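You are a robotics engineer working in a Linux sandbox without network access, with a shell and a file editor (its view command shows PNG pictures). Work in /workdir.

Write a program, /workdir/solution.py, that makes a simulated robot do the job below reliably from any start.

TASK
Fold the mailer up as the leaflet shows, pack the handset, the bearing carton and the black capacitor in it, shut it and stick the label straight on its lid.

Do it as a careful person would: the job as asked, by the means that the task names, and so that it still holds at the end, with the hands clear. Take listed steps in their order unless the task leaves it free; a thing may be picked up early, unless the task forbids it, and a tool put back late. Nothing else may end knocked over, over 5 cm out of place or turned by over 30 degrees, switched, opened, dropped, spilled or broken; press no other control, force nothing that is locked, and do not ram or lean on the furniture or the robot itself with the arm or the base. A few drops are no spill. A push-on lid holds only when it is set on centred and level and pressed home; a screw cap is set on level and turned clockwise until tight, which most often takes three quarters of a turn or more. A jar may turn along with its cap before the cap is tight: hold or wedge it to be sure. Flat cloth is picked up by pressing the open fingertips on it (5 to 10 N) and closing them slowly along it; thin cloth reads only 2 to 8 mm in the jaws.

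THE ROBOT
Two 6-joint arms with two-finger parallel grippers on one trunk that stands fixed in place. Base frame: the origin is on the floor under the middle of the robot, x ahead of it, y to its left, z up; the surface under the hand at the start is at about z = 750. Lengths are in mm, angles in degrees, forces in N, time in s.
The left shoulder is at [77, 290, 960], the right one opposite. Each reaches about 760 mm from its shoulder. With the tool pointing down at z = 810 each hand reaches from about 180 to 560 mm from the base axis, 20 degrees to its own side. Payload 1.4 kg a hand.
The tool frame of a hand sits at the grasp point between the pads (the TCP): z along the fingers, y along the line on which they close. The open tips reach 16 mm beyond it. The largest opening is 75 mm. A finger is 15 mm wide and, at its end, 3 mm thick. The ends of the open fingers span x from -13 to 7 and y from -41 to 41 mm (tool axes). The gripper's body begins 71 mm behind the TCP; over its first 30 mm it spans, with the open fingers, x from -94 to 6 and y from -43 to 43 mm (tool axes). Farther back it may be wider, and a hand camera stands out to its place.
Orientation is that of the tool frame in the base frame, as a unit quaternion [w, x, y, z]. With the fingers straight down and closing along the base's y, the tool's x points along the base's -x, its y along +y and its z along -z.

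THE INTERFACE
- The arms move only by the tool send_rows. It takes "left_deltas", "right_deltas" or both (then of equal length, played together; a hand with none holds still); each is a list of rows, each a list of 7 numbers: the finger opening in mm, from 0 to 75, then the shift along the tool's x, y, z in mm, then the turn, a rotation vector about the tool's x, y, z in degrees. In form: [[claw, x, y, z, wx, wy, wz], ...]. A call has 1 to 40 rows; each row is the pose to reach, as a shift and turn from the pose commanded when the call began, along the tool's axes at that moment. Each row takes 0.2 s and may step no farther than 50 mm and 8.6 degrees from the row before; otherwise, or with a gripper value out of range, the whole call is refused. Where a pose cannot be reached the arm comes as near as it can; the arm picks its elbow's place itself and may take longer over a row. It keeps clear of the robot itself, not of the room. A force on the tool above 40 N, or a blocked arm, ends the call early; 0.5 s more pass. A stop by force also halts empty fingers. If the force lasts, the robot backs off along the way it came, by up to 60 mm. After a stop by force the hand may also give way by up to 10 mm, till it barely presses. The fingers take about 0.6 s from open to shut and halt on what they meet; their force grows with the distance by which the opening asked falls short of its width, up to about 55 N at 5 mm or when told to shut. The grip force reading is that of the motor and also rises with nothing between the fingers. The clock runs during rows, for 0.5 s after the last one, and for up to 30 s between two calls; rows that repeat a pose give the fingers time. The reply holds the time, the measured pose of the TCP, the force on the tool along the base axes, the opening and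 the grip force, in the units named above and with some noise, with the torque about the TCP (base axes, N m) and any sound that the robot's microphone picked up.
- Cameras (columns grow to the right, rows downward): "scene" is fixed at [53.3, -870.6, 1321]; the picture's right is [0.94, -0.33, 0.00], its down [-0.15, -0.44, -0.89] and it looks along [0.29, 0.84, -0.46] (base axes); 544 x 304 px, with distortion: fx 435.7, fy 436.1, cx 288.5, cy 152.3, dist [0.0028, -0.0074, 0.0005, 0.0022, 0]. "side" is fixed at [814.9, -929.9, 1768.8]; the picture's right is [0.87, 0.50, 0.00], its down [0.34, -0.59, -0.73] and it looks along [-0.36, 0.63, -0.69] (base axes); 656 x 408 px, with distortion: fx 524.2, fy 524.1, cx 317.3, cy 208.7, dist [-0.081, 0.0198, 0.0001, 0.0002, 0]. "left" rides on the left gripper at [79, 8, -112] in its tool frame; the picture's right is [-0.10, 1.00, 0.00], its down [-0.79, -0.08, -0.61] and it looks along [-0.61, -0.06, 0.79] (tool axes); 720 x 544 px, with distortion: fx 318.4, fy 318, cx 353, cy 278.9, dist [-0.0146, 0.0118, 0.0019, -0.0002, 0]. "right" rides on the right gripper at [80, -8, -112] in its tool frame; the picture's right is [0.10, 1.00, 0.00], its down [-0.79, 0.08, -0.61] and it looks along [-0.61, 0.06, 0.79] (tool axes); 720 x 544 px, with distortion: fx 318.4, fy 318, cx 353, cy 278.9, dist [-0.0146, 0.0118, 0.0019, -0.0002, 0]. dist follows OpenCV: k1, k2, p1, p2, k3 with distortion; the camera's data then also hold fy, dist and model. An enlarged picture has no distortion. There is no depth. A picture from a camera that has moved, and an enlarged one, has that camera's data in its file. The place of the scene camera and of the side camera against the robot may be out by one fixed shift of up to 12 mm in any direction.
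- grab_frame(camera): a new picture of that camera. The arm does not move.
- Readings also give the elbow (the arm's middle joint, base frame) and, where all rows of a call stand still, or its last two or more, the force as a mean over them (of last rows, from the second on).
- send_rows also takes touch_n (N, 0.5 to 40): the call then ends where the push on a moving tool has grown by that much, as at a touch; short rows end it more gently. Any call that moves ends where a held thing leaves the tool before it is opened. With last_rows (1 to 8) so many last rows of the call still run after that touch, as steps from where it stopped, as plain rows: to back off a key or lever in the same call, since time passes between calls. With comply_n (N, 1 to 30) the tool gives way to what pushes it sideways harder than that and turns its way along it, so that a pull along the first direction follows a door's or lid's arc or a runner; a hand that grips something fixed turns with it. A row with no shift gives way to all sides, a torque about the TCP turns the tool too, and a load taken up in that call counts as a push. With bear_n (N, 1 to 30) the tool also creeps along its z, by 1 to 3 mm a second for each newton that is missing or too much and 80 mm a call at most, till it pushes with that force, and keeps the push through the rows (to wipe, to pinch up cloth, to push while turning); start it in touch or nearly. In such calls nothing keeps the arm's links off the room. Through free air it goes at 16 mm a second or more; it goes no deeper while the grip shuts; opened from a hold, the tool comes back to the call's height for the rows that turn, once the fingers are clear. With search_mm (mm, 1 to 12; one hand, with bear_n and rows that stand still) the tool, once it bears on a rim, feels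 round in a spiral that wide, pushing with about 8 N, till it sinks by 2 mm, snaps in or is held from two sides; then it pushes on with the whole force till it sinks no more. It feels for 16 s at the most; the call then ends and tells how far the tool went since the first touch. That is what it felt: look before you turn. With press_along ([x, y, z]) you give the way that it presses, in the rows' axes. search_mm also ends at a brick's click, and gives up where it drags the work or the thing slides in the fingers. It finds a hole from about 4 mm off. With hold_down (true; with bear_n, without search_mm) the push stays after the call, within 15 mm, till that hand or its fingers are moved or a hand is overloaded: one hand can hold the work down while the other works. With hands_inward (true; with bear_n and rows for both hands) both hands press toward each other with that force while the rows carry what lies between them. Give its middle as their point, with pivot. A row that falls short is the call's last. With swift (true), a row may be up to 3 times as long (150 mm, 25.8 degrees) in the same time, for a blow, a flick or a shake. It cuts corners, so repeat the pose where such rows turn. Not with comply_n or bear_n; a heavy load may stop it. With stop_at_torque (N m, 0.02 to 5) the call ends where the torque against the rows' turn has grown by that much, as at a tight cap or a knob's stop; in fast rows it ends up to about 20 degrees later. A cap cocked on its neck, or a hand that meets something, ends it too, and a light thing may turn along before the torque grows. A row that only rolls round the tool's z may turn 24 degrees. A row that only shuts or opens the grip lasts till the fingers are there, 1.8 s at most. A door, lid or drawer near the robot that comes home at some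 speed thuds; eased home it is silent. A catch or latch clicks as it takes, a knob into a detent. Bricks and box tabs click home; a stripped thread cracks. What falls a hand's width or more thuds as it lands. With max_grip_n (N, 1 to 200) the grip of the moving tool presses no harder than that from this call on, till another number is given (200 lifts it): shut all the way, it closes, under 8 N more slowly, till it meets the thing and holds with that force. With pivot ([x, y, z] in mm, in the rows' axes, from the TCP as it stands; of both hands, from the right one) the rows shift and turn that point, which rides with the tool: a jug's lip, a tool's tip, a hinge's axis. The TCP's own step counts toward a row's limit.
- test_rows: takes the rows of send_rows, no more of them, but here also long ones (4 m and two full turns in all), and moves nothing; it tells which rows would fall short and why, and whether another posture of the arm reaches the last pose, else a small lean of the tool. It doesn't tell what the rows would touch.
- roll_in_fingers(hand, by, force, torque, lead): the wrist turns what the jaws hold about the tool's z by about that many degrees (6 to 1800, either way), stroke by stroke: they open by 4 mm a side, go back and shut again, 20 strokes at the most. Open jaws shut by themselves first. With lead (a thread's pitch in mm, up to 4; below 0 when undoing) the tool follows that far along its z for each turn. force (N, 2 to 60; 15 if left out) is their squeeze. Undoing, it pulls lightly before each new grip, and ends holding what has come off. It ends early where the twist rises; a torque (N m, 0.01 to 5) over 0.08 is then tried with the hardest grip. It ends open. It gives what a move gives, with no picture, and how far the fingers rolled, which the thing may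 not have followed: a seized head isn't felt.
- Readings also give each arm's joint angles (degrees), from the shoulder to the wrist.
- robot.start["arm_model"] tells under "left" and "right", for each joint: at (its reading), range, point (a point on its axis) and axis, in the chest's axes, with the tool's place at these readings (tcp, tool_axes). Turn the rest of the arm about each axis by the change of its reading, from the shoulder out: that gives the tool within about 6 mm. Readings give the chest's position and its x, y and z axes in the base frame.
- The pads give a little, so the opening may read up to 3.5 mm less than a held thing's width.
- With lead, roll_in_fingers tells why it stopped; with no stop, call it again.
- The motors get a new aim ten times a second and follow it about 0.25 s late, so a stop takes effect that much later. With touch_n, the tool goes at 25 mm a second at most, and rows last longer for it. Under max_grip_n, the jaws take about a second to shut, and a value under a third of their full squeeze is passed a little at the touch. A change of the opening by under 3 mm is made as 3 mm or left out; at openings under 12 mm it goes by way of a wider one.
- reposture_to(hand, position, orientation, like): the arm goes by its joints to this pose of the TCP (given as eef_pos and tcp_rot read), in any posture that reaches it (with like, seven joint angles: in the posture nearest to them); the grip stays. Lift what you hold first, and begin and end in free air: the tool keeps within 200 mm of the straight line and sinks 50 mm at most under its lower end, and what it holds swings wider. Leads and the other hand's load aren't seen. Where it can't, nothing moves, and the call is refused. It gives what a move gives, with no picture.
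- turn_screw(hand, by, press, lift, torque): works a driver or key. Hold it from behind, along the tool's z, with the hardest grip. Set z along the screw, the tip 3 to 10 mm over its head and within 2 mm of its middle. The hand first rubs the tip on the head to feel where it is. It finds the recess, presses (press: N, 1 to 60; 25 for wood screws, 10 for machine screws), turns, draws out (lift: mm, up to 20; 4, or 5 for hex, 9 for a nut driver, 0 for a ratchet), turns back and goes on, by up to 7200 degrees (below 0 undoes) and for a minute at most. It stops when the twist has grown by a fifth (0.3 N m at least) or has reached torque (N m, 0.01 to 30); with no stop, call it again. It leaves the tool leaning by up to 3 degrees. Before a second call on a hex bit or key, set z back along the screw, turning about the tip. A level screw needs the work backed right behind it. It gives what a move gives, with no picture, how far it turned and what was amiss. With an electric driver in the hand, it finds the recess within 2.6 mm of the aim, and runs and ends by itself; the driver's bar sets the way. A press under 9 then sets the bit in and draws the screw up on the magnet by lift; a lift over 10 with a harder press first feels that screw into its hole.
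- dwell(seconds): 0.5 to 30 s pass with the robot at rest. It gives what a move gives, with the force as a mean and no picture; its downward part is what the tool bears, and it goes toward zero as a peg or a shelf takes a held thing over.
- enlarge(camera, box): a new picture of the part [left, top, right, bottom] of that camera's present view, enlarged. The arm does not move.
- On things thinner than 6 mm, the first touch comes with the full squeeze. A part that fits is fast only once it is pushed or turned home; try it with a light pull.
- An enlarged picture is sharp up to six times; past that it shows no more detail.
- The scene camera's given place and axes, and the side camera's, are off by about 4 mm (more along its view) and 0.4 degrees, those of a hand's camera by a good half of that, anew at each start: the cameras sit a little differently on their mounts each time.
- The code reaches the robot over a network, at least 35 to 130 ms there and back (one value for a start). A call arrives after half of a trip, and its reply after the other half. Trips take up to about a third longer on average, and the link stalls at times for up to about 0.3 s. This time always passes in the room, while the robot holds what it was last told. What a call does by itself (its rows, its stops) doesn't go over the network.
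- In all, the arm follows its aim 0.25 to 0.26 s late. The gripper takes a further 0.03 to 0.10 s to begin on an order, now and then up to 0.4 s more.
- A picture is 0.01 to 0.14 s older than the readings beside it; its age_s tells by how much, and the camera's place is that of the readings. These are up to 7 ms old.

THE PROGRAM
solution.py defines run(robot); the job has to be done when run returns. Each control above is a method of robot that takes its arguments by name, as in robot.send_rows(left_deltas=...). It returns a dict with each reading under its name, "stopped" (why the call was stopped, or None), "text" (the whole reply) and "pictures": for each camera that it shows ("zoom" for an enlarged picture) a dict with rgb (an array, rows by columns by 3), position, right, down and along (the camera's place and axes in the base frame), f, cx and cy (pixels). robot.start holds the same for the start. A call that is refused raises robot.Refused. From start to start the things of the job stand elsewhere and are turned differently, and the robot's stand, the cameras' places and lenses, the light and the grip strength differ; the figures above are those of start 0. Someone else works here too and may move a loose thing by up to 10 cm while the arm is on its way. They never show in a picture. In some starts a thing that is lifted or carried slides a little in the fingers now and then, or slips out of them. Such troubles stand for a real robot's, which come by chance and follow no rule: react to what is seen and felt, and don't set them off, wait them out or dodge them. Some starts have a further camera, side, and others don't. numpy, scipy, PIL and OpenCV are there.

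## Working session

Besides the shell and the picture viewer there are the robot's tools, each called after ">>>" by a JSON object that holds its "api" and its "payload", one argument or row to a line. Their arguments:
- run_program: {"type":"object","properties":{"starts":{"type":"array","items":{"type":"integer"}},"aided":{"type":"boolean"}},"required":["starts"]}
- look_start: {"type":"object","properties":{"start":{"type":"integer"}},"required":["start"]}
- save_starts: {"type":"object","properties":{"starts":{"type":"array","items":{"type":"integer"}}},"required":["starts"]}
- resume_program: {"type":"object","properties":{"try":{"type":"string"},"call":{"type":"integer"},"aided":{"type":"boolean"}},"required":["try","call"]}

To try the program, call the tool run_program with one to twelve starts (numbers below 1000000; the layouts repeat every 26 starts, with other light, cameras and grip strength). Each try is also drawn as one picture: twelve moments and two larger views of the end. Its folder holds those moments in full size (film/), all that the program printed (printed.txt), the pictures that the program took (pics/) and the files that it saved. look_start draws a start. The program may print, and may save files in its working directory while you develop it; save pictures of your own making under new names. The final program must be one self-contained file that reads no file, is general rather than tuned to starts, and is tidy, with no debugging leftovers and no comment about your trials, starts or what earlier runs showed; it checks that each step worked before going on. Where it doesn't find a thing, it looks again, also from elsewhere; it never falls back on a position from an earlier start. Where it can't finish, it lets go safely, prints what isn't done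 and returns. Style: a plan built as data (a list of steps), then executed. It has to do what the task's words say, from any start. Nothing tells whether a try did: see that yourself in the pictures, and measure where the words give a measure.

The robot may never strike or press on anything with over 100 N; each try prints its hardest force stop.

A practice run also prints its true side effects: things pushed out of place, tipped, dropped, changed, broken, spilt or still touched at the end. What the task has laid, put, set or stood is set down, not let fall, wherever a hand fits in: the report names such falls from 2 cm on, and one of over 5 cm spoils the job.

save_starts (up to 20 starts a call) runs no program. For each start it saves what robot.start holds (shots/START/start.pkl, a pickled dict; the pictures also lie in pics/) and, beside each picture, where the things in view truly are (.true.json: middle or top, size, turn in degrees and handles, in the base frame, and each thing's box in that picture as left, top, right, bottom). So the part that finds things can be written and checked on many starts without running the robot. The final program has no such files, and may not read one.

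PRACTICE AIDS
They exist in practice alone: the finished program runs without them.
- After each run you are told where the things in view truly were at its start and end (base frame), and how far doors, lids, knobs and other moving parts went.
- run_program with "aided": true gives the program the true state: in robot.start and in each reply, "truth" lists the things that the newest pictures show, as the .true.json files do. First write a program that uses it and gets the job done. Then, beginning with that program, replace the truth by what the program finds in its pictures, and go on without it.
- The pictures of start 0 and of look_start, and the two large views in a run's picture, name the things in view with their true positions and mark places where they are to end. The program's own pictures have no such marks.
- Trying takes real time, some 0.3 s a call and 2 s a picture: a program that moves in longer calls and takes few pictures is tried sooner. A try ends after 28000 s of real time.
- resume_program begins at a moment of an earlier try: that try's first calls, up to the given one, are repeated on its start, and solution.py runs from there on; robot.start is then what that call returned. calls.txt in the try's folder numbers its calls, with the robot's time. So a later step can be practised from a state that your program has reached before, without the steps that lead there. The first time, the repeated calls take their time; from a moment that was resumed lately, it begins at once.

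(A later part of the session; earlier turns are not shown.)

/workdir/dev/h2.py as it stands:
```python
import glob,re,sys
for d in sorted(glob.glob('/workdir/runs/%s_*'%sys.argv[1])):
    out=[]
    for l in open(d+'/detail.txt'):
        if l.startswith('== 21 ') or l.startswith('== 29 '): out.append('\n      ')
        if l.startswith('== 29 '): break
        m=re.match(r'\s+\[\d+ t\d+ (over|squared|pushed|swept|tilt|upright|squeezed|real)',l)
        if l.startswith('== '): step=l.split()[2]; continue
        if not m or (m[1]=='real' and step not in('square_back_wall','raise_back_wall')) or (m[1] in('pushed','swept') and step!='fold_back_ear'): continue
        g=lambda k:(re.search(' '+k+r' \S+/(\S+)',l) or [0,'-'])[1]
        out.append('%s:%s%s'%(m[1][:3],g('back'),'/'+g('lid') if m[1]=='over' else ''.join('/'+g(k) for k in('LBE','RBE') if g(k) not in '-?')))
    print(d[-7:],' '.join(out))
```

```bash
cd /workdir && cat sol/80_fold.py
```

```text
# ---------------------------------------------------------------------------- lifting the blank off the board

OVERHANG = 35
SEESAW_TILT = 17
FRONT_BENDS = (70, 64, 58, 52)
FIRST_BEND = 64
UPRIGHT = 74        # from this angle on, the side walls will draw a wall or an ear upright
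PIN_LEAVES = 125
WING_SPOT = (186, 120)


def overhang(cell, floor):
    """How far the front wall's right corner stands out over the board's edge."""
    return cell.edge - apply(floor, (-118, -83, 0))[0]


def tipping_yaws(cell):
    """Between these yaws the left hand reaches the wing and the right one keeps clear of the robot's stand."""
    return np.interp(cell.edge, (250, 350), (-19.5, -16)), np.interp(cell.edge, (200, 250), (-7.5, -3))


def ready_to_tip(cell, floor):
    least, most = tipping_yaws(cell)
    return abs(overhang(cell, floor) - OVERHANG) < 8 and least < yaw_of(floor) < most


@lru_cache(maxsize=None)
def blank_rim():
    """Points on the flat blank's outline that a fingertip can stand beside, and the outward directions."""
    points, outward = (np.vstack(part) for part in zip(*map(panel_edges, PANELS)))
    covered = lambda spots: np.any([inside(panel[3], spots) for panel in PANELS.values()], axis=0)
    along = np.cross(UP, outward)
    rim = ~covered(points + 4 * outward)
    free = rim.copy()
    for sideways in (-14, 0, 14):
        free &= covered(points - 3 * outward + sideways * along)
        for out in (5, 18, 30):
            free &= ~covered(points + out * outward + sideways * along)
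    return points[rim], points[free], outward[free]


def slide_room(cell, floor, pivot, angle):
    """How near the blank comes to anything else while it turns about a pivot."""
    things = [apply(T, block_cloud((-l / 2, l / 2), (-w / 2, w / 2), (0, 0), 15))
              for name, T in cell.items.items() for l, w, _ in [ITEMS[name][0]]]
    things = np.vstack(things + [apply(cell.label, block_cloud(*FEEDER[:2], (0, 0), 15))])[:, :2]
    rooms = []
    for part in np.linspace(0, angle, int(abs(angle) / 6) + 2)[1:]:
        moved = about(pivot, rz(part)) @ floor
        rim = apply(moved, blank_rim()[0][::2])[:, :2]
        rooms += [np.linalg.norm(rim[:, None] - things, axis=2).min(), cell.edge + BOARD_DEPTH + 25 - rim[:, 0].max(),
                  rim[:, 0].min() - cell.edge + 90]
    return min(rooms)


def turns_that_ready(cell, floor):
    """Turns about a point of the blank that leave it ready to be tipped: (cost, pivot, angle)."""
    spots = [(0, 198), (0, 160), (0, 110), (0, 50), (0, -50), (0, -110), (0, -160), (0, -198), (-90, 105), (-90, 0),
             (87, 105), (87, 0), (87, -105), (185, 105), (185, 0), (185, -105)]
    turns = []
    for pivot in apply(floor, np.c_[spots, np.full(len(spots), CARD / 2)]):
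        angles = np.arange(*np.add(tipping_yaws(cell), (2, -2)), 0.25) - yaw_of(floor)
        misses = np.array([abs(overhang(cell, about(pivot, rz(a)) @ floor) - OVERHANG) for a in angles])
        if misses.min() < 2 and pivot[0] > cell.edge + 25:
            angle = angles[misses.argmin()]
            room = slide_room(cell, floor, pivot, angle)
            end = about(pivot, rz(angle)) @ floor
            cost = max(0, 25 - room) ** 2 / 10 + 0.5 * abs(yaw_of(end) + 11) + 0.05 * abs(end[1, 3]) + 0.1 * abs(angle)
            turns.append((cost, pivot, angle))
    return sorted(turns, key=lambda turn_: turn_[0])


def turns_toward_ready(cell):
    """The turns to try next, best first; where one will not do, the first of two."""
    floor = cell.mailer.floor
    turns = turns_that_ready(cell, floor)
    if turns and turns[0][0] < 25:
        return turns
    for spot, yaw in product(product((-30, 30, 87, 150), (-60, 0, 60)), (-35, -20, 0, 12)):
        pivot, angle = apply(floor, (*spot, CARD / 2)), yaw - yaw_of(floor)
        second = turns_that_ready(cell, about(pivot, rz(angle)) @ floor) if abs(angle) > 4 else []
        if second:
            cost = max(0, 25 - slide_room(cell, floor, pivot, angle)) ** 2 / 10 + 0.1 * abs(angle)
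            turns.append((8 + cost + second[0][0], pivot, angle))
    return sorted(turns, key=lambda turn_: turn_[0])


def plan_turn(cell, pivot, angle):
    """Which hand pushes the blank's edge to turn it, its poses, and the ways that it pushes."""
    _, points, outward = blank_rim()
    points, outward = apply(cell.mailer.floor, points), outward @ cell.mailer.floor[:3, :3].T
    ways = np.sign(angle) * np.cross(UP, points - pivot)
    levers = np.linalg.norm(ways, axis=1)
    square = -(ways * outward).sum(1) / levers
    motions = [about(pivot, rz(a)) for a in np.linspace(0, angle, int(abs(angle) / 12) + 2)]
    for i in np.argsort(-square ** 4 * np.minimum(levers, 300))[:40:3]:
        spots = [apply(motion, (*points[i, :2], BOARD_Z)) for motion in motions]
        pushes = [-motion[:3, :3] @ outward[i] for motion in motions]
        if square[i] < 0.8 or min(spot[0] for spot in spots) < cell.edge + 20:
            continue
        hand = 'left' if np.mean(spots, axis=0)[1] > pivot[1] else 'right'

        def place(rotation, k):
            j = max(0, k - 2)
            T = standing(spots[j], rotation)
            T = pose(-pushes[j] * (((apply(T, FINGER_ENDS) - spots[j]) @ pushes[j]).max() + 9 * (k < 2))) @ T
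            return raised(T, 25 * (k == 0)) if abs(rotation[:, 2] @ pushes[j]) < 0.4 else None

        rotations = leaning(cell, (0, 15, 30))
        scenes = [cell.obstacles(hand, without=('other hand',))] * (len(spots) + 2)
        try:
            poses = cell.choose(hand, rotations, place, scenes, change=swivel_costs(rotations),
                                penalties=np.array([10 * (1 + R[2, 2]) for R in rotations]))
        except Trouble:
            continue
        pin = pin_pose(cell, OTHER[hand], [pivot], toward=(0, -SIGN[hand], 3), without=('other hand',), beside=swept_by(cell, hand, poses))
        return hand, poses[1:], pushes, pin
    raise Trouble('no edge of the blank can be pushed')


def look_at_flat_blank(cell, hand, doubt=(15, 15, 0.3, 0.2, 0.2, 5)):
    cell.travel(hand, cell.vantage(hand, cell.mailer.point('floor', 0, 40 * SIGN[hand]), 300))
    cell.look([hand], floor_doubt=doubt)


def slide_to_edge(cell):
    """Turn the blank about a fingertip until its right front corner stands out over the board's edge."""
    for _ in range(6):
        if ready_to_tip(cell, cell.mailer.floor):
            return
        for _, pivot, angle in turns_toward_ready(cell)[:12]:
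            try:
                hand, poses, pushes, pin = plan_turn(cell, pivot, angle)
                break
            except Trouble:
                continue
        else:
            break
        park(cell, hand)
        come_down(cell, OTHER[hand], pin, 7)
        come_down(cell, hand, poses[0], 4)
        force = 3.0
        cell.glide(hand, poses[1:], force * np.array(pushes) - 4 * UP, 50)
        for _ in range(2):
            force = float(np.clip(force + 0.8 * cell.push_force(hand, pushes[-1]), 1, 10))
            cell.glide(hand, poses[-1:], force * pushes[-1] - 4 * UP, 50)
        lift_off(cell, hand)
        lift_off(cell, OTHER[hand])
        cell.mailer = cell.mailer.moved(about(pivot, rz(angle)))
        park(cell, OTHER[hand])
        look_at_flat_blank(cell, hand)
    raise Trouble('the blank cannot be slid to the edge of the board')


def tipped(cell, tilt):
    return cell.mailer.moved(about((cell.edge, 0, BOARD_Z), ry(-tilt)))


def tip_blank(cell):
    """Press the overhanging corner down, so that the lid rises off the board."""
    spot = (-108, -72, CARD / 2)
    flat, high = cell.mailer, tipped(cell, SEESAW_TILT)
    T = pin_pose(cell, 'right', [flat.point('front', *spot)], [high], leans=(0, 12, 24, 34), without=('other hand',))
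    park(cell, 'right')
    cell.travel('left', cell.vantage('left', high.point('lid', 130, 60), 280, heading=-70, lean=40, mailer=tipped(cell, 30),
                                     beside=swept_by(cell, 'right', [T, raised(T, 25)])))
    come_down(cell, 'right', T, 1)
    lowered = pose(high.point('front', *spot) - flat.point('front', *spot)) @ T
    push_through(cell, 'right', [lowered], [-4 * UP], speed=20)
    cell.mailer = high
    cell.look(['left'], floor_doubt=(8, 8, 10, 2, 7, 3))


def drawn_in(cell):
    return pose((max(0, 250 - cell.edge), 0, 0))


def laid_flat(cell):
    """The tipped blank with its floor back on the board, clear of the robot's stand."""
    normal = cell.mailer.floor[:3, 2]
    back = about((cell.edge, cell.mailer.floor[1, 3], BOARD_Z), turn(np.degrees(np.cross(normal, UP))))
    return cell.mailer.moved(drawn_in(cell) @ back).level()


def hinged(flat, angle):
    """The blank swung up about its front crease."""
    return Mailer(flat.floor @ about(PANELS['front'][1], ry(-angle)), flat.angles | {'front': angle})


def take_wing(cell):
    """Take the raised blank by its left wing, with a grip that can swing it far up."""
    flat = laid_flat(cell)
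    plan = lambda bend: pinch_poses(cell, 'left', 'left wing', WING_SPOT, [cell.mailer, hinged(flat, 28), hinged(flat, bend)],
                                    range(-100, -39, 3), [27], [-1], 75, ('other hand',))
    pinch(cell, 'left', first_way(plan, FRONT_BENDS)[1], 75)
    cell.mailer = cell.mailer.folded({'left wing': 27})
    lift_off(cell, 'right')


def bend_front_wall(cell):
    """Hold the front wall down and swing the rest up, so that the wall will stand off the board."""
    flat, follow = laid_flat(cell), holding(cell, 'left', 'left wing')
    cell.mailer = hinged(flat, 16)
    cell.glide('left', [follow(cell.mailer)])

    def plan(bend):
        states = [hinged(flat, angle) for angle in np.linspace(16, bend, 5)]
        poses = [follow(state) for state in states]
        if joint_margin(cell.arms['left'].readings_for(poses[-1])) < 2:
            raise Trouble('the left hand cannot swing the blank up')
        spots = [flat.point('front', -70, y, CARD / 2) for y in (45, 25)]
        return states, poses, pin_pose(cell, 'right', spots, states, beside=swept_by(cell, 'left', poses))

    states, poses, pin = first_way(plan, FRONT_BENDS)
    come_down(cell, 'right', pin, PIN_FORCE + 2)
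    cell.glide('left', poses[1:], [2.7 * state.floor[:3, 2] for state in states[1:]], wait=3)
    cell.glide('left', poses[:1:-1], ZERO, 90)
    lift_off(cell, 'right')
    cell.glide('left', poses[1:2])
    cell.mailer = states[1].folded({'front': sprung_back(states[-1].angles['front']) - 2})


def carry(cell, hand, panel, wish, suits, lift=35):
    """Carry the mailer by a held panel to the free place that is nearest to a wish (x, y, yaw) and suits."""
    arm, start, follow = cell.arms[hand], cell.mailer, holding(cell, hand, panel)
    here = place_of(start)
    moved = lambda place: start.moved(lying(*place) @ inv(lying(*here)))
    things = cKDTree(cell.obstacles(hand, without=('other hand', *PANELS)))
    cloud = apply(inv(lying(*here)), thinned(np.vstack([start.cloud(), Mailer(lying(*here), start.angles).cloud()]), 10))
    room = lambda floor: things.query(apply(floor, cloud), distance_upper_bound=30)[0].min()
    least = min(12, room(lying(*here)) - 2)
    places = [here] + [place for place in product(wish[0] + np.arange(-45, 46, 15), wish[1] + np.arange(-120, 121, 15),
                                                  wish[2] + np.arange(-12, 13, 6)) if place[0] > cell.edge + 75]
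    costs = [off_place(place, wish) + 3 * max(0, 30 - room(lying(*place))) + 15 * (place != here) for place in places]
    for _, place in sorted(zip(costs, places))[:60]:
        floors = [raised(blend(lying(*here), lying(*place), t), lift) for t in np.linspace(0, 1, 6)] + [lying(*place)]
        poses = [follow(start.moved(floor @ inv(lying(*here)))) for floor in floors] if place != here else []
        if all(joint_margin(arm.readings_for(T)) > 4 and room(floor) > least for T, floor in zip(poses, floors)) and suits(place):
            if poses:
                cell.glide(hand, poses, ZERO, 80)
            cell.mailer = moved(place)
            return
    raise Trouble('there is no good place for the mailer')


def back_swing(cell, mailer, start, end, opening=0):
    """The states in which the back wall is folded over, and the poses of the hand that holds the wing."""
    states = stages(mailer.folded({'back': start}), 'back', PIN_LEAVES, 16)
    states += stages(states[-1], 'back', end, 10)[1:]
    return states, pinch_poses(cell, 'left', 'left wing', WING_SPOT, states, range(-135, -104, 10), range(-30, 41, 10),
                               [-1], opening, ('other hand',))


def work_place(cell):
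    """Where both hands have room to work on the blank: x, y and yaw."""
    return 425, max(np.clip(cell.end - 380, -50, 0), cell.label[1, 3] + 310), 0


def place_off_feeder(cell):
    """Far enough from the label's feeder for the right hand to get under the right flap."""
    return 425, max(work_place(cell)[1], cell.label[1, 3] + 390), 0


def packing_place(cell):
    return 425, min(work_place(cell)[1], 0), 0


def off_place(place, wish):
    return abs(np.subtract(place, wish)) @ (1, 0.5, 2)


def place_of(mailer):
    return *mailer.floor[:2, 3], mailer.yaw()


def carry_blank(cell):
    suits = lambda place: possible(back_swing, cell, Mailer(lying(*place), cell.mailer.angles), FIRST_BEND, overfold(92))
    watch(cell, 'right')
    carry(cell, 'left', 'left wing', work_place(cell), suits)
    watch(cell, 'right')
    cell.look(['right'], {'front': 5, 'back': 3, 'lid': 3}, (8, 8, 8, 3, 3, 3))


def floor_points(cell, *spots):
    return [cell.mailer.point('floor', x, y, CARD / 2) for x, y in spots]


def pin_under_lid(cell):
    states = stages(cell.mailer.folded({'back': 70}), 'back', PIN_LEAVES, 10)
    points = floor_points(cell, (5, -50), (0, -68), (-10, -60), (-20, -60))
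    return pin_pose(cell, 'right', points, states, (35, 43, 51), (-0.5, -1, 1))


def swing_wing(cell):
    follow, states = holding(cell, 'left', 'left wing'), stages(cell.mailer, 'back', FIRST_BEND, 12)[1:]
    cell.glide('left', [follow(state) for state in states], [3.4 * state.poses['lid'][:3, 2] for state in states])
    cell.mailer = states[-1]


def bend_back_wall(cell):
    """Press the floor down and swing the wing up as far as this grip allows."""
    high, follow = cell.mailer, holding(cell, 'left', 'left wing')
    front = high.point('floor', -56, 0)
    flat = Mailer(lying(*front[:2], high.yaw()) @ pose((56, 0, 0)), high.angles)
    lowering = [Mailer(blend(high.floor, flat.floor, t), flat.angles | {'back': 32 * t}) for t in (0.33, 0.67, 1)]
    cell.mailer = lowering[-1]
    T = pin_under_lid(cell)
    cell.mailer = high
    presses = [pose(apply(state.floor @ inv(flat.floor), apply(T, TIP)) - apply(T, TIP)) @ T for state in (high, *lowering)]
    cell.travel('right', raised(presses[0], 25), 0)
    cell.glide('right', presses[:1])
    cell.drive({'right': cell.path_through('right', presses[1:], -8 * UP),
                'left': cell.path_through('left', [follow(state) for state in lowering])}, 40)
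    cell.glide('right', [T], -PIN_FORCE * UP)
    cell.mailer = lowering[-1]
    swing_wing(cell)
    snap(cell, 'swung', ('side',)); tipinfo(cell, 'left'); tipinfo(cell, 'right')


def retake_wing(cell):
    """Take the wing again if it was lost while the lid was still low."""
    if not cell.pinches('left') and cell.mailer.angles['back'] < 50:
        states = stages(cell.mailer, 'back', FIRST_BEND, 22)
        bend = cell.mailer.angles['left wing'] + 12
        grip = pinch_poses(cell, 'left', 'left wing', WING_SPOT, states, range(-120, -39, 4), [bend], [-1], 50, ('other hand',))[1]
        come_down(cell, 'right', pin_under_lid(cell), PIN_FORCE)
        pinch(cell, 'left', grip, 50)
        cell.mailer = cell.mailer.folded({'left wing': bend})
        swing_wing(cell)


def raise_back_wall(cell):
    """Shift the grip and fold the lid far over the floor; the finger that holds the floor leaves on the way."""
    if cell.pinches('left'):
        states, poses = back_swing(cell, cell.mailer, FIRST_BEND, overfold(90))
        cell.grip('left', 14)
        cell.glide('left', poses[:1], 3 * states[0].poses['lid'][:3, 2])
    else:
        states, (_, _, *poses) = back_swing(cell, cell.mailer, cell.mailer.angles['back'], overfold(90), 50)
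        come_down(cell, 'right', pin_under_lid(cell), PIN_FORCE)
        pinch(cell, 'left', poses[0], 50)
    squeeze(cell, 'left', PINCH_FORCE + 10)
    snap(cell, 'regrasped', ('side',)); tipinfo(cell, 'left'); tipinfo(cell, 'right')
    pinned = sum(state.angles['back'] <= PIN_LEAVES for state in states)
    forces = [3.8 * state.poses['lid'][:3, 2] - 2 * UP for state in states]
    cell.glide('left', poses[1:pinned], forces[1:pinned])
    cell.mailer = states[pinned - 1]
    snap(cell, 'pin leaves', ('side',)); tipinfo(cell, 'left'); tipinfo(cell, 'right')
    T = cell.arms['right'].target()
    cell.glide('right', [T, backed(raised(T, 8), 110)], ZERO, 90)
    cell.mailer = states[-1]
    watch(cell, 'right')
    snap(cell, 'unpinned')
    cell.glide('left', poses[pinned:], -5 * UP, wait=1)
    snap(cell, 'over', ('scene', 'side', 'right')); tipinfo(cell, 'left')
    cell.wait(4)
    rest = sum(state.angles['back'] < 86 for state in states)
    cell.glide('left', poses[rest:][::-1], ZERO)
    cell.mailer = states[rest].folded({'left wing': 0})
    let_go(cell, 'left')
    cell.mailer = cell.mailer.folded({'back': 88})
    watch(cell, 'left')
    cell.look(HANDS, {'back': 10, 'lid': 6, 'left wing': 12})


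def raise_front_wall(cell):
    """Hold the blank down and push the wall over in line with that finger, so that the blank does not turn."""
    states = stages(cell.mailer, 'front', overfold(87))
    T = pin_pose(cell, 'left', floor_points(cell, (26, 93), (22, 93)), states, (34, 42, 51), (0.2, 1, 0))
    come_down(cell, 'left', T, PIN_FORCE + 2)
    fold_over(cell, 'right', 'front', [(-107, 62), (-98, 62)], 87, UPRIGHT, {'back': 3, 'left front ear': 10, 'right front ear': 10})
    lift_off(cell, 'left')
    watch(cell, 'left')
    cell.look(HANDS, {'front': 3, 'back': 3, 'left front ear': 5, 'right front ear': 5})


def hold_box(cell, hand):
    """Pinch the front wall on the hand's own side and press the box onto the board."""
    if cell.pinches(hand):
        return
    s = SIGN[hand]
    states = [cell.mailer, tilted(cell.mailer, OTHER[hand], CURL[0][0])]
    plan = lambda lean: pinch_poses(cell, hand, 'front', (-102, 41 * s), states, [-s * lean], [89], opening=30)
    grip = first_way(plan, (45, 38, 30))[1]
    pinch(cell, hand, grip)
    cell.glide(hand, [grip], -PIN_FORCE * UP)
    cell.mailer = cell.mailer.folded({'front': 89})
    cell.look(HANDS, {'front': 3}, HELD_DOWN)


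def release_box(cell, hand):
    if cell.pinches(hand):
        cell.glide(hand, [cell.arms[hand].target()], ZERO)
        let_go(cell, hand)
    watch(cell, hand)
    cell.look(HANDS, {'front': 3, 'back': 3, 'lid': 3})


def shift_box(cell, hand, place):
    """Draw the held box to a place, unless it is about there."""
    wish = place(cell)
    if off_place(place_of(cell.mailer), wish) > 20 or place_of(cell.mailer)[1] < wish[1] - 12:
        park(cell, OTHER[hand])
        cell.glide(hand, [cell.arms[hand].target()], ZERO)
        carry(cell, hand, 'front', wish, lambda found: found[1] > wish[1] - 12, 4)
        cell.glide(hand, [cell.arms[hand].target()], -PIN_FORCE * UP)
        watch(cell, OTHER[hand])
        cell.look(HANDS, {'front': 3, 'back': 3, 'lid': 3})


def fold_back_ear(cell, side):
    """Push low, lest the wall tips the ear into the flap, and rub downward at the end, lest the wall falls back."""
    s, box = SIDES[side], cell.mailer
    rotations = [aim(box.yaw() - s * heading, lean, s * spin)
                 for heading, lean, spin in product(range(0, 106, 15), (25, 35, 45, 55, 62), range(45, 136, 15))]
    lid = box.folded({'back': box.angles['back'] + 4}).cloud(set(PANELS) - {'lid', 'tuck', f'{side} wing'})
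    fold_over(cell, side, f'{side} back ear', [(x, 116 * s) for x in (77, 77, 68)], 88, UPRIGHT, {'back': 10, 'front': 2},
              rotations=rotations, beside=lid)


def fold_front_ear(cell, side):
    fold_over(cell, side, f'{side} front ear', [(-73, 120 * SIDES[side])], 88, UPRIGHT, {'back': 3, 'front': 2})


def square_back_wall(cell, side):
    """A folded wall gives easily backward; push it upright again by the lid's wing."""
    if cell.mailer.angles['back'] > 81:
        return
    wing = f'{side} wing'
    states = stages(cell.mailer, 'back', 95, 10)
    forces = [1.2 * state.poses[wing][:3, 2] for state in states]
    poses = sweep_poses(cell, side, wing, (180, 100 * SIDES[side]), states, forces, leaning(cell, (45, 57, 70)))
    cell.travel(side, poses[0], 0)
    cell.glide(side, poses[1:3])
    cell.glide(side, poses[3:], forces[1:], 40, wait=0.6)
    cell.mailer = states[-1]
    snap(cell, 'squared'); tipinfo(cell, side)
    cell.glide(side, poses[-2::-1], ZERO)
    cell.mailer = cell.mailer.folded({'back': 86})
    watch(cell, side)
    cell.look(HANDS, {'back': 10, 'lid': 5, wing: 14}, HELD_DOWN)


# How high the holder lifts a side flap's end, and the angles of its outer and inner wall.
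CURL = ((57, 0, 0), (36, 9, 7), (16, 18, 13), (0, 28, 20), (0, 45, 28), (0, 62, 34), (0, 78, 38), (0, 90, 42))
# The inner wall's angle, the opening of the jaws and how far they lean in over the box.
ROLL = ((42, 52, 14), (70, 54, 14), (92, 54, 14), (112, 48, 12), (135, 38, 7), (157, 22, 0))
FLAP_END = 212


def tilted(mailer, side, lift):
    """The box with the end of one side flap lifted; it rests on the other side's wall, or on its flap's end."""
    s, rest = SIDES[side], 87 if mailer.angles[f'{OTHER[side]} outer'] > 45 else FLAP_END
    return Mailer(mailer.floor @ about((0, -rest * s, 0), rx(s * np.degrees(lift / (rest + FLAP_END)))), mailer.angles)


def curled(mailer, side, outer, inner):
    return mailer.folded({f'{side} outer': outer, f'{side} top': inner / 2, f'{side} inner': inner / 2})


def rolled_in(cell, side):
    angles = cell.mailer.angles
    return angles[f'{side} outer'] > 83 and angles[f'{side} top'] + angles[f'{side} inner'] > 164


def roll_poses(cell, side):
    """How the jaws straddle a raised wall while one finger rolls its inner wall over; the last pose squeezes it."""
    s, box = SIDES[side], cell.mailer
    states = [curled(box, side, 90, inner) for inner, _, _ in ROLL] + [curled(box, side, 90, 180)]
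    handled = tuple(f'{side} {part}' for part in ('outer', 'top', 'inner', 'front ear', 'back ear'))

    def place(lean, k):
        R = box.floor[:3, :3] @ rx(-s * ROLL[k][2] if k < len(ROLL) else 0) @ aim(0, lean, 0)
        if k == len(ROLL):
            return standing(box.point('floor', 0, 83.5 * s, 22), R)
        touch = standing(states[k].point(f'{side} inner', 0, 191 * s, -CARD / 2), R, -states[k].poses[f'{side} inner'][:3, 2])
        return touch @ pose((0, s * ROLL[k][1] / 2, 0))

    return states, cell.choose(side, range(8, 37, 4), place, [cell.obstacles(side, state, handled) for state in states],
                               [opening for _, opening, _ in ROLL] + [10], forces=[ZERO] * len(ROLL) + [-20 * UP])


def seat_tabs(cell, hand, T):
    """Squeeze the rolled wall shut and slide the fingers down it till both tabs click into the floor."""
    wanted = cell.clicks + 2
    for force in (7, 10, 7, 12):
        cell.arms[hand].opening = 0
        insist(cell, hand, T, ZERO, 20, wait=1.2, max_grip_n=15)
        T = T @ pose((0, -cell.miss(hand) @ T[:3, 1], 0))
        snap(cell, 'squeezed', (OTHER[hand],)); tipinfo(cell, hand)
        insist(cell, hand, raised(T, -14), -1.8 * force * UP, 15, wait=0.6, max_grip_n=force)
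        snap(cell, 'slid', (OTHER[hand],)); tipinfo(cell, hand)
        cell.glide(hand, [cell.arms[hand].tool()], ZERO)
        if cell.clicks >= wanted:
            return
        cell.grip(hand, 16)
        cell.glide(hand, [raised(T, 4)])
    raise Trouble('the tabs do not click into the floor')


def lift_flap(cell, side, follow):
    """Tilt the held box till its flap is seen high enough for a fingertip to get under it; gives the lift that took."""
    holder, box, lift = OTHER[side], cell.mailer, CURL[0][0]
    cell.mailer = tilted(box, side, lift)
    cell.glide(holder, [follow(box)], ZERO)
    for _ in range(4):
        cell.glide(holder, [follow(tilted(box, side, lift))], ZERO)
        cell.settle(holder)
        cell.look(HANDS, {'front': 3, f'{side} outer': 2, f'{holder} outer': 2}, (3, 3, 4, 4, 4, 2))
        lack = BOARD_Z + CURL[0][0] - cell.mailer.point(f'{side} inner', 0, FLAP_END * SIDES[side])[2]
        report(cell, 'tilt %.1f lack %.1f' % (lift, lack))
        if lack < 6:
            return lift
        lift += min(25, lack)
    raise Trouble(f'the {side} flap does not come off the board')


def roll_side(cell, side):
    """Tilt the box to get a finger under the flap, curl the flap in over the ears and squeeze it home."""
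    holder, s, box, panel = OTHER[side], SIDES[side], cell.mailer, f'{side} inner'
    follow, inward = holding(cell, holder, 'front', True), -s * box.floor[:3, 1]
    resistance = lambda states: np.array([state.poses[panel][:3, 2] * (1 + state.angles[panel] / 14) for state in states])
    rolled, rolls = roll_poses(cell, side)
    states = [tilted(curled(box, side, outer, inner), side, lift) for lift, outer, inner in CURL]
    lowered, forces = sum(lift > 0 for lift, _, _ in CURL), resistance(states)
    scale = lift_flap(cell, side, follow) / CURL[0][0]
    lowering = [follow(tilted(box, side, scale * lift)) for lift, _, _ in CURL[1:lowered + 1]]
    poses = sweep_poses(cell, side, panel, (0, 191 * s), states, forces, ending=rolls[0][:3, :3])
    cell.travel(side, poses[0], 0)
    cell.glide(side, poses[1:3])
    cell.drive({side: cell.path_through(side, poses[3:lowered + 3], forces[1:lowered + 1]),
                holder: cell.path_through(holder, lowering)}, 40)
    cell.glide(holder, [follow(box)], -PIN_FORCE * UP)
    cell.glide(side, poses[lowered + 3:], forces[lowered + 1:])
    drift = pose((cell.arms[holder].tip() - apply(follow(box), TIP)) * (1, 1, 0))
    cell.mailer = states[-1].moved(drift)
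    snap(cell, 'upright', ()); tipinfo(cell, side)
    forces = resistance(rolled) + 2.5 * inward
    cell.arms[side].opening = 13
    for k, (inner, opening, _) in enumerate(ROLL):
        insist(cell, side, drift @ rolls[k], forces[k] if inner < 120 else -3 * UP, 40, opening=opening)
    cell.glide(holder, [cell.arms[holder].tool()], -2 * UP)
    cell.mailer = rolled[-1].moved(drift)
    seat_tabs(cell, side, drift @ rolls[-1])
    let_go(cell, side, 30, 75)
    watch(cell, side)
    cell.look(HANDS, {f'{side} outer': 3, f'{side} inner': 8, 'back': 2, 'lid': 3}, HELD_DOWN)
```

```bash
cd /workdir && cat sol/30_mailer.py sol/90_plan.py; python3 dev/h2.py 081; cat dev/ed.py
```

```text
# ---------------------------------------------------------------------------- the mailer's build

BOARD_Z = 762.0
CARD = 1.6
SIDES = {'left': 1, 'right': -1}


def mirrored(points):
    return [(x, -y) for x, y in points[::-1]]


def build_panels():
    """The flat blank, x toward the lid: name -> (parent, point on the crease, fold axis, outline)."""
    notch = [(-118 + 10.5 * np.sin(a), -10.5 * np.cos(a)) for a in np.linspace(0, np.pi, 7)]
    corner = [(263 + 22 * np.sin(a), 51 + 22 * np.cos(a)) for a in np.linspace(0, np.pi / 2, 5)]
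    ear = [(58, 83.3), (58.2, 131), (62.1, 135), (101, 135), (114.8, 110.6), (116.4, 83.3)]
    wing = [(121, 77.5), (121.7, 86.4), (125.6, 96), (131.3, 104.1), (139, 111.8), (152.5, 121.8),
            (166.7, 130.8), (204.8, 130.8), (223.3, 77.5)]
    panels = {
        'floor': (None, (0, 0), (0, 0), [(-56, -86), (-56, 86), (56, 86), (56, -86)]),
        'front': ('floor', (-56, 0), (0, 1), [(-56, 83.3), (-56, -83.3), (-118, -83.3)] + notch + [(-118, 83.3)]),
        'back': ('floor', (56, 0), (0, -1), [(56, -83.3), (56, 83.3), (118, 83.3), (118, -83.3)]),
        'lid': ('back', (118, 0), (0, -1), [(118, -77.5), (118, 77.5), (228.3, 77.5), (228.3, -77.5)]),
        'tuck': ('lid', (228.3, 0), (0, -1), [(228.3, -73), (228.3, 73)] + corner + mirrored(corner)),
    }
    for side, s in SIDES.items():
        for name, parent, crease, outline in (
                ('front ear', 'front', 83.3, [(-x, y) for x, y in ear[::-1]]),
                ('back ear', 'back', 83.3, ear),
                ('outer', 'floor', 86, [(-57, 86), (-57, 147.6), (57, 147.6), (57, 86)]),
                ('top', side + ' outer', 147.8, [(-53.7, 147.8), (-53.7, 152.6), (53.7, 152.6), (53.7, 147.8)]),
                ('inner', side + ' top', 152.6, [(-53.7, 152.6), (-51, 212.6), (51, 212.6), (53.7, 152.6)]),
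                ('wing', 'lid', 77.5, wing)):
            panels[f'{side} {name}'] = (parent, (0, s * crease), (s, 0), outline if s > 0 else mirrored(outline))
    return {name: (parent, np.array([*point, 0.0]), np.array([*axis, 0.0]), np.array(outline, float))
            for name, (parent, point, axis, outline) in panels.items()}


PANELS = build_panels()
OUTLINES = {name: np.c_[panel[3], np.zeros(len(panel[3]))] for name, panel in PANELS.items()}
CREASES = [name for name in PANELS if name != 'floor']


def lineage(name):
    """The creases between the floor and a panel."""
    return [] if name == 'floor' else lineage(PANELS[name][0]) + [name]


@lru_cache(maxsize=None)
def panel_edges(name):
    """Points along a panel's outline and the outward direction at each."""
    outline = PANELS[name][3]
    points, outward = [], []
    for a, b in zip(outline, np.roll(outline, -1, 0)):
        count = int(np.linalg.norm(b - a) / 5)
        if count:
            normal = unit((a[1] - b[1], b[0] - a[0]))
            if inside(outline, ((a + b) / 2 + 0.3 * normal)[None])[0]:
                normal = -normal
            points += [(*(a + (b - a) * (k + 0.5) / count), 0) for k in range(count)]
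            outward += [(*normal, 0)] * count
    return np.array(points), np.array(outward)


@lru_cache(maxsize=None)
def panel_cloud(name):
    outline = PANELS[name][3]
    low, high = outline.min(0), outline.max(0)
    grid = corners(np.arange(low[0] + 6, high[0], 11), np.arange(low[1] + 6, high[1], 11), (0,)).reshape(-1, 3)
    return np.vstack([OUTLINES[name], panel_edges(name)[0], grid[inside(outline, grid)]])


class Mailer:
    """Where the mailer's floor is and how far each crease is folded."""

    def __init__(self, floor, angles=None):
        self.floor = floor
        self.angles = {name: 0.0 for name in CREASES} | (angles or {})
        self.poses = {'floor': floor}
        for name in CREASES:
            parent, point, axis, _ = PANELS[name]
            self.poses[name] = self.poses[parent] @ about(point, turn(axis * self.angles[name]))

    def folded(self, angles):
        return Mailer(self.floor, self.angles | angles)

    def moved(self, motion):
        return Mailer(motion @ self.floor, self.angles)

    def level(self):
        return Mailer(lying(*self.floor[:2, 3], self.yaw()), self.angles)

    def point(self, panel, x, y, z=0.0):
        """A point given in the coordinates of the flat blank; z is on the inner face."""
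        return apply(self.poses[panel], (x, y, z))

    def hinge(self, name):
        _, point, axis, _ = PANELS[name]
        return apply(self.poses[name], point), self.poses[name][:3, :3] @ axis

    def yaw(self):
        return yaw_of(self.floor)

    def cloud(self, without=()):
        clouds = [apply(T, panel_cloud(name)) for name, T in self.poses.items() if name not in without]
        return np.vstack([NOTHING] + clouds)

    def hits(self, eye, points):
        """How far along each sight line, as a share of the way to its point, each panel is met."""
        shares = np.full((len(PANELS), len(points)), np.inf)
        for k, (name, T) in enumerate(self.poses.items()):
            start, ends = apply(inv(T), eye), apply(inv(T), points)
            share = start[2] / (start[2] - ends[:, 2] + 1e-9)
            met = inside(PANELS[name][3], start + share[:, None] * (ends - start)) & (share > 0)
            shares[k, met] = share[met]
        return shares


def lying(x, y, yaw):
    return pose((x, y, BOARD_Z + CARD / 2), rz(yaw))
# ---------------------------------------------------------------------------- the plan

Stage = namedtuple('Stage', 'job done creases steps')      # creases: those that a mishap in this stage may leave anywhere


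def bent(*limits):
    """The check that creases, each followed by its least angle, are folded."""
    return lambda cell: all(cell.mailer.angles[crease] > least for crease, least in zip(limits[::2], limits[1::2]))


def side_stage(side, place):
    holder = OTHER[side]
    parts = [f'{side} {part}' for part in ('outer', 'top', 'inner', 'back ear', 'front ear')]
    return Stage(f'fold the {side} ears in and roll the {side} wall over them', lambda cell: rolled_in(cell, side), ['back', *parts],
                 [(hold_box, holder), (shift_box, holder, place), (square_back_wall, side), (fold_back_ear, side),
                  (fold_front_ear, side), (square_back_wall, side), (roll_side, side)])


def packing_stage(name):
    return Stage(f'pack the {name}', lambda cell: packed(cell, name) and not still_to_slide(cell, name), [],
                 [(park, 'right'), (put_in, name), (slide_over, name)])


PLAN = [
    Stage('find the mailer, the items and the label', lambda cell: cell.label is not None, None,
          [(find_mailer,), (calibrate_arms,), (survey,)]),
    Stage('clear the space', lambda cell: not in_the_way(cell), [], [(clear_space,)]),
    Stage('lift the lid off the board', bent('back', 15), ['front', 'back', 'left wing'],
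          [(slide_to_edge,), (clear_space,), (tip_blank,), (take_wing,), (bend_front_wall,), (carry_blank,), (bend_back_wall,)]),
    Stage('fold the back wall up', bent('back', UPRIGHT), ['back', 'lid', 'left wing'], [(retake_wing,), (raise_back_wall,)]),
    Stage('fold the front wall up', bent('front', UPRIGHT), ['front'], [(raise_front_wall,)]),
    side_stage('left', work_place),
    Stage('let the box go', lambda cell: not cell.pinches('right'), [], [(release_box, 'right')]),
    side_stage('right', place_off_feeder),
    Stage('draw the box to where it is packed', lambda cell: off_place(place_of(cell.mailer), packing_place(cell)) < 60, [],
          [(hold_box, 'left'), (shift_box, 'left', packing_place), (release_box, 'left')]),
    *map(packing_stage, PLACES),
    Stage('fold the tuck and the right wing in', bent('tuck', FLAPS['tuck'][2], 'right wing', FLAPS['right wing'][2]),
          ['lid', 'tuck', 'right wing'],
          [(look_at_box,), (hold_lid, 'left', 'left wing'), (fold_flap, 'right', 'tuck'), (fold_flap, 'right', 'right wing'),
           (release_lid, 'left')]),
    Stage('fold the left wing in', bent('left wing', FLAPS['left wing'][2]), ['lid', 'tuck', 'left wing'],
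          [(hold_lid, 'right', 'tuck'), (fold_flap, 'left', 'left wing'), (release_lid, 'right')]),
    Stage('shut the lid', bent('lid', SHUT - 4), ['lid', 'tuck'], [(shut_lid,), (press_lid,)]),
    Stage('peel the label off its feeder', lambda cell: cell.label_grip is not None, [], [(peel_label,)]),
    Stage('stick the label on the lid', lambda cell: cell.labelled, [], [(lay_label,), (stick_label,), (smooth_label,)]),
    Stage('leave the lid shut', bent('lid', SHUT - 4), ['lid'], [(shut_lid,), (press_lid,)]),
]


# ---------------------------------------------------------------------------- carrying it out

ATTEMPTS = 5


def free_hand(cell, hand):
    """Stop pressing, let go and draw back."""
    arm = cell.arms[hand]
    insist(cell, hand, arm.tool(), ZERO, 60)
    if arm.tip()[2] < BOARD_Z + 15:
        with suppress(Trouble):
            insist(cell, hand, raised(arm.target(), 9), ZERO, 40)
    if arm.tip()[2] < BOARD_Z + 100 or cell.touches(hand):
        cell.grip(hand, min(75, arm.width + 14))
        for distance in (70, 35):
            with suppress(Trouble):
                return insist(cell, hand, backed(arm.target(), distance), ZERO, 60)


def recover(cell, creases):
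    """After a mishap: free the hands, but for one that holds the label, and see how the mailer lies now."""
    hands = [hand for hand in HANDS if hand == 'left' or cell.label_grip is None]
    for hand in hands:
        free_hand(cell, hand)
    if creases is None:
        return
    cell.mailer = cell.mailer.level()
    for height in (30, 110):
        with suppress(Trouble):
            for hand in hands:
                watch(cell, hand, height)
            cell.look(hands, dict.fromkeys(creases, 22), (30, 30, 0.3, 0.2, 0.2, 12))
            return cell.look(hands, dict.fromkeys(creases, 5))
    raise Trouble('the mailer is not to be seen')


def perform(cell, action, *arguments):
    action(cell, *arguments)


def carry_out(cell, stage):
    """Take a stage's steps and check its result; after a mishap, look again and try anew."""
    for _ in range(ATTEMPTS):
        try:
            for step in stage.steps:
                perform(cell, *step)
            if stage.done(cell):
                return True
            raise Trouble('the result is not as it should be')
        except (Trouble, cell.robot.Refused) as trouble:
            print(f'Trying to {stage.job}: {trouble}')
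        with suppress(Trouble, cell.robot.Refused):
            recover(cell, stage.creases)
            if stage.done(cell):
                return True
    return False


def run(robot):
    cell = Cell(robot)
    for number, stage in enumerate(PLAN):
        if not carry_out(cell, stage):
            print('Not done: ' + '; '.join(later.job for later in PLAN[number:]) + '.')
            break
    else:
        print('The mailer is folded, packed, shut and labelled.')
    for hand, action in product(HANDS, (free_hand, park)):
        with suppress(Trouble, robot.Refused):
            action(cell, hand)
_start0 ove:?/16 rea:? pus:75/144 swe:65 squ:92/83 rea:87 til:85 til:84 upr:?/90 squ:84/90 squ:?/90 
       pus:88/152 swe:88/90 til:88/90 upr:? squ:?/90 
      
_start1 ove:?/16 rea:? pus:74/146 swe:62 squ:92/85 rea:87 til:85 til:85 upr:?/90 squ:85/90 
       pus:88/143 swe:88/90 til:88/90 upr:? squ:?/90 
      
start10 ove:?/14 rea:? squ:98 rea:85 pus:75/140 swe:62 squ:92/80 rea:86 til:84 upr:?/91 squ:82/90 squ:83/90 squ:83/90 squ:83/90
start11 ove:?/16 rea:? pus:72/146 swe:63 squ:92/85 rea:87 til:85 til:85 upr:?/90 squ:85/90 
       pus:88/154 swe:88/90 til:88/90 upr:?/90 squ:?/90 
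      
start12 ove:?/16 rea:? pus:73/144 swe:61/83 squ:92/83 rea:86 til:84 til:84 upr:?/90 squ:84/90 
       pus:88/148 swe:88/90 til:88/90 upr:? squ:?/90 
      
start13 ove:?/15 rea:? pus:75/144 swe:64 squ:92/83 rea:86 til:84 til:84 upr:?/90 squ:84/90 squ:84/90 
       pus:88/144 swe:88/90 til:88/90 upr:? squ:?/90 
      
start19 ove:?/15 rea:? squ:98 rea:85 pus:75/141 swe:61 squ:92/82 rea:86 til:84 til:83 upr:?/90 squ:83/90 squ:83/90 squ:83/90 squ:83/90
start21 ove:?/15 rea:? squ:99 rea:84 pus:74/144 swe:68 squ:92/83 rea:85 til:82/83 upr:?/90 squ:84/90 squ:84/90 
       pus:88/146 swe:88/90 til:88/90 upr:? squ:?/90 
      
start22 ove:?/15 rea:? pus:74/140 swe:61/80 squ:92/80 rea:86 til:84 til:84 upr:?/91 squ:82/90 squ:83/90 squ:83/90 squ:83/90
_start5 ove:?/17 rea:? pus:75/143 swe:61 squ:92/83 rea:86 til:84 til:84 upr:?/90 squ:84/90 
       pus:88/143 swe:88/90 til:88/90 upr:? squ:?/90 
      
_start7 
_start9 ove:?/14 rea:? pus:75/146 swe:64/84 squ:92/84 rea:86 til:84 upr:?/90 squ:84/90 
       pus:88/152 swe:88/90 til:88/90 upr:? squ:?/90 
      
import glob
def sub(old,new,count=1):
    hits=[f for f in sorted(glob.glob('/workdir/sol/*.py')) if old in open(f).read()]
    assert len(hits)==1,(old,hits)
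    s=open(hits[0]).read(); assert count==0 or s.count(old)==count,(old,s.count(old))
    open(hits[0],'w').write(s.replace(old,new))
```

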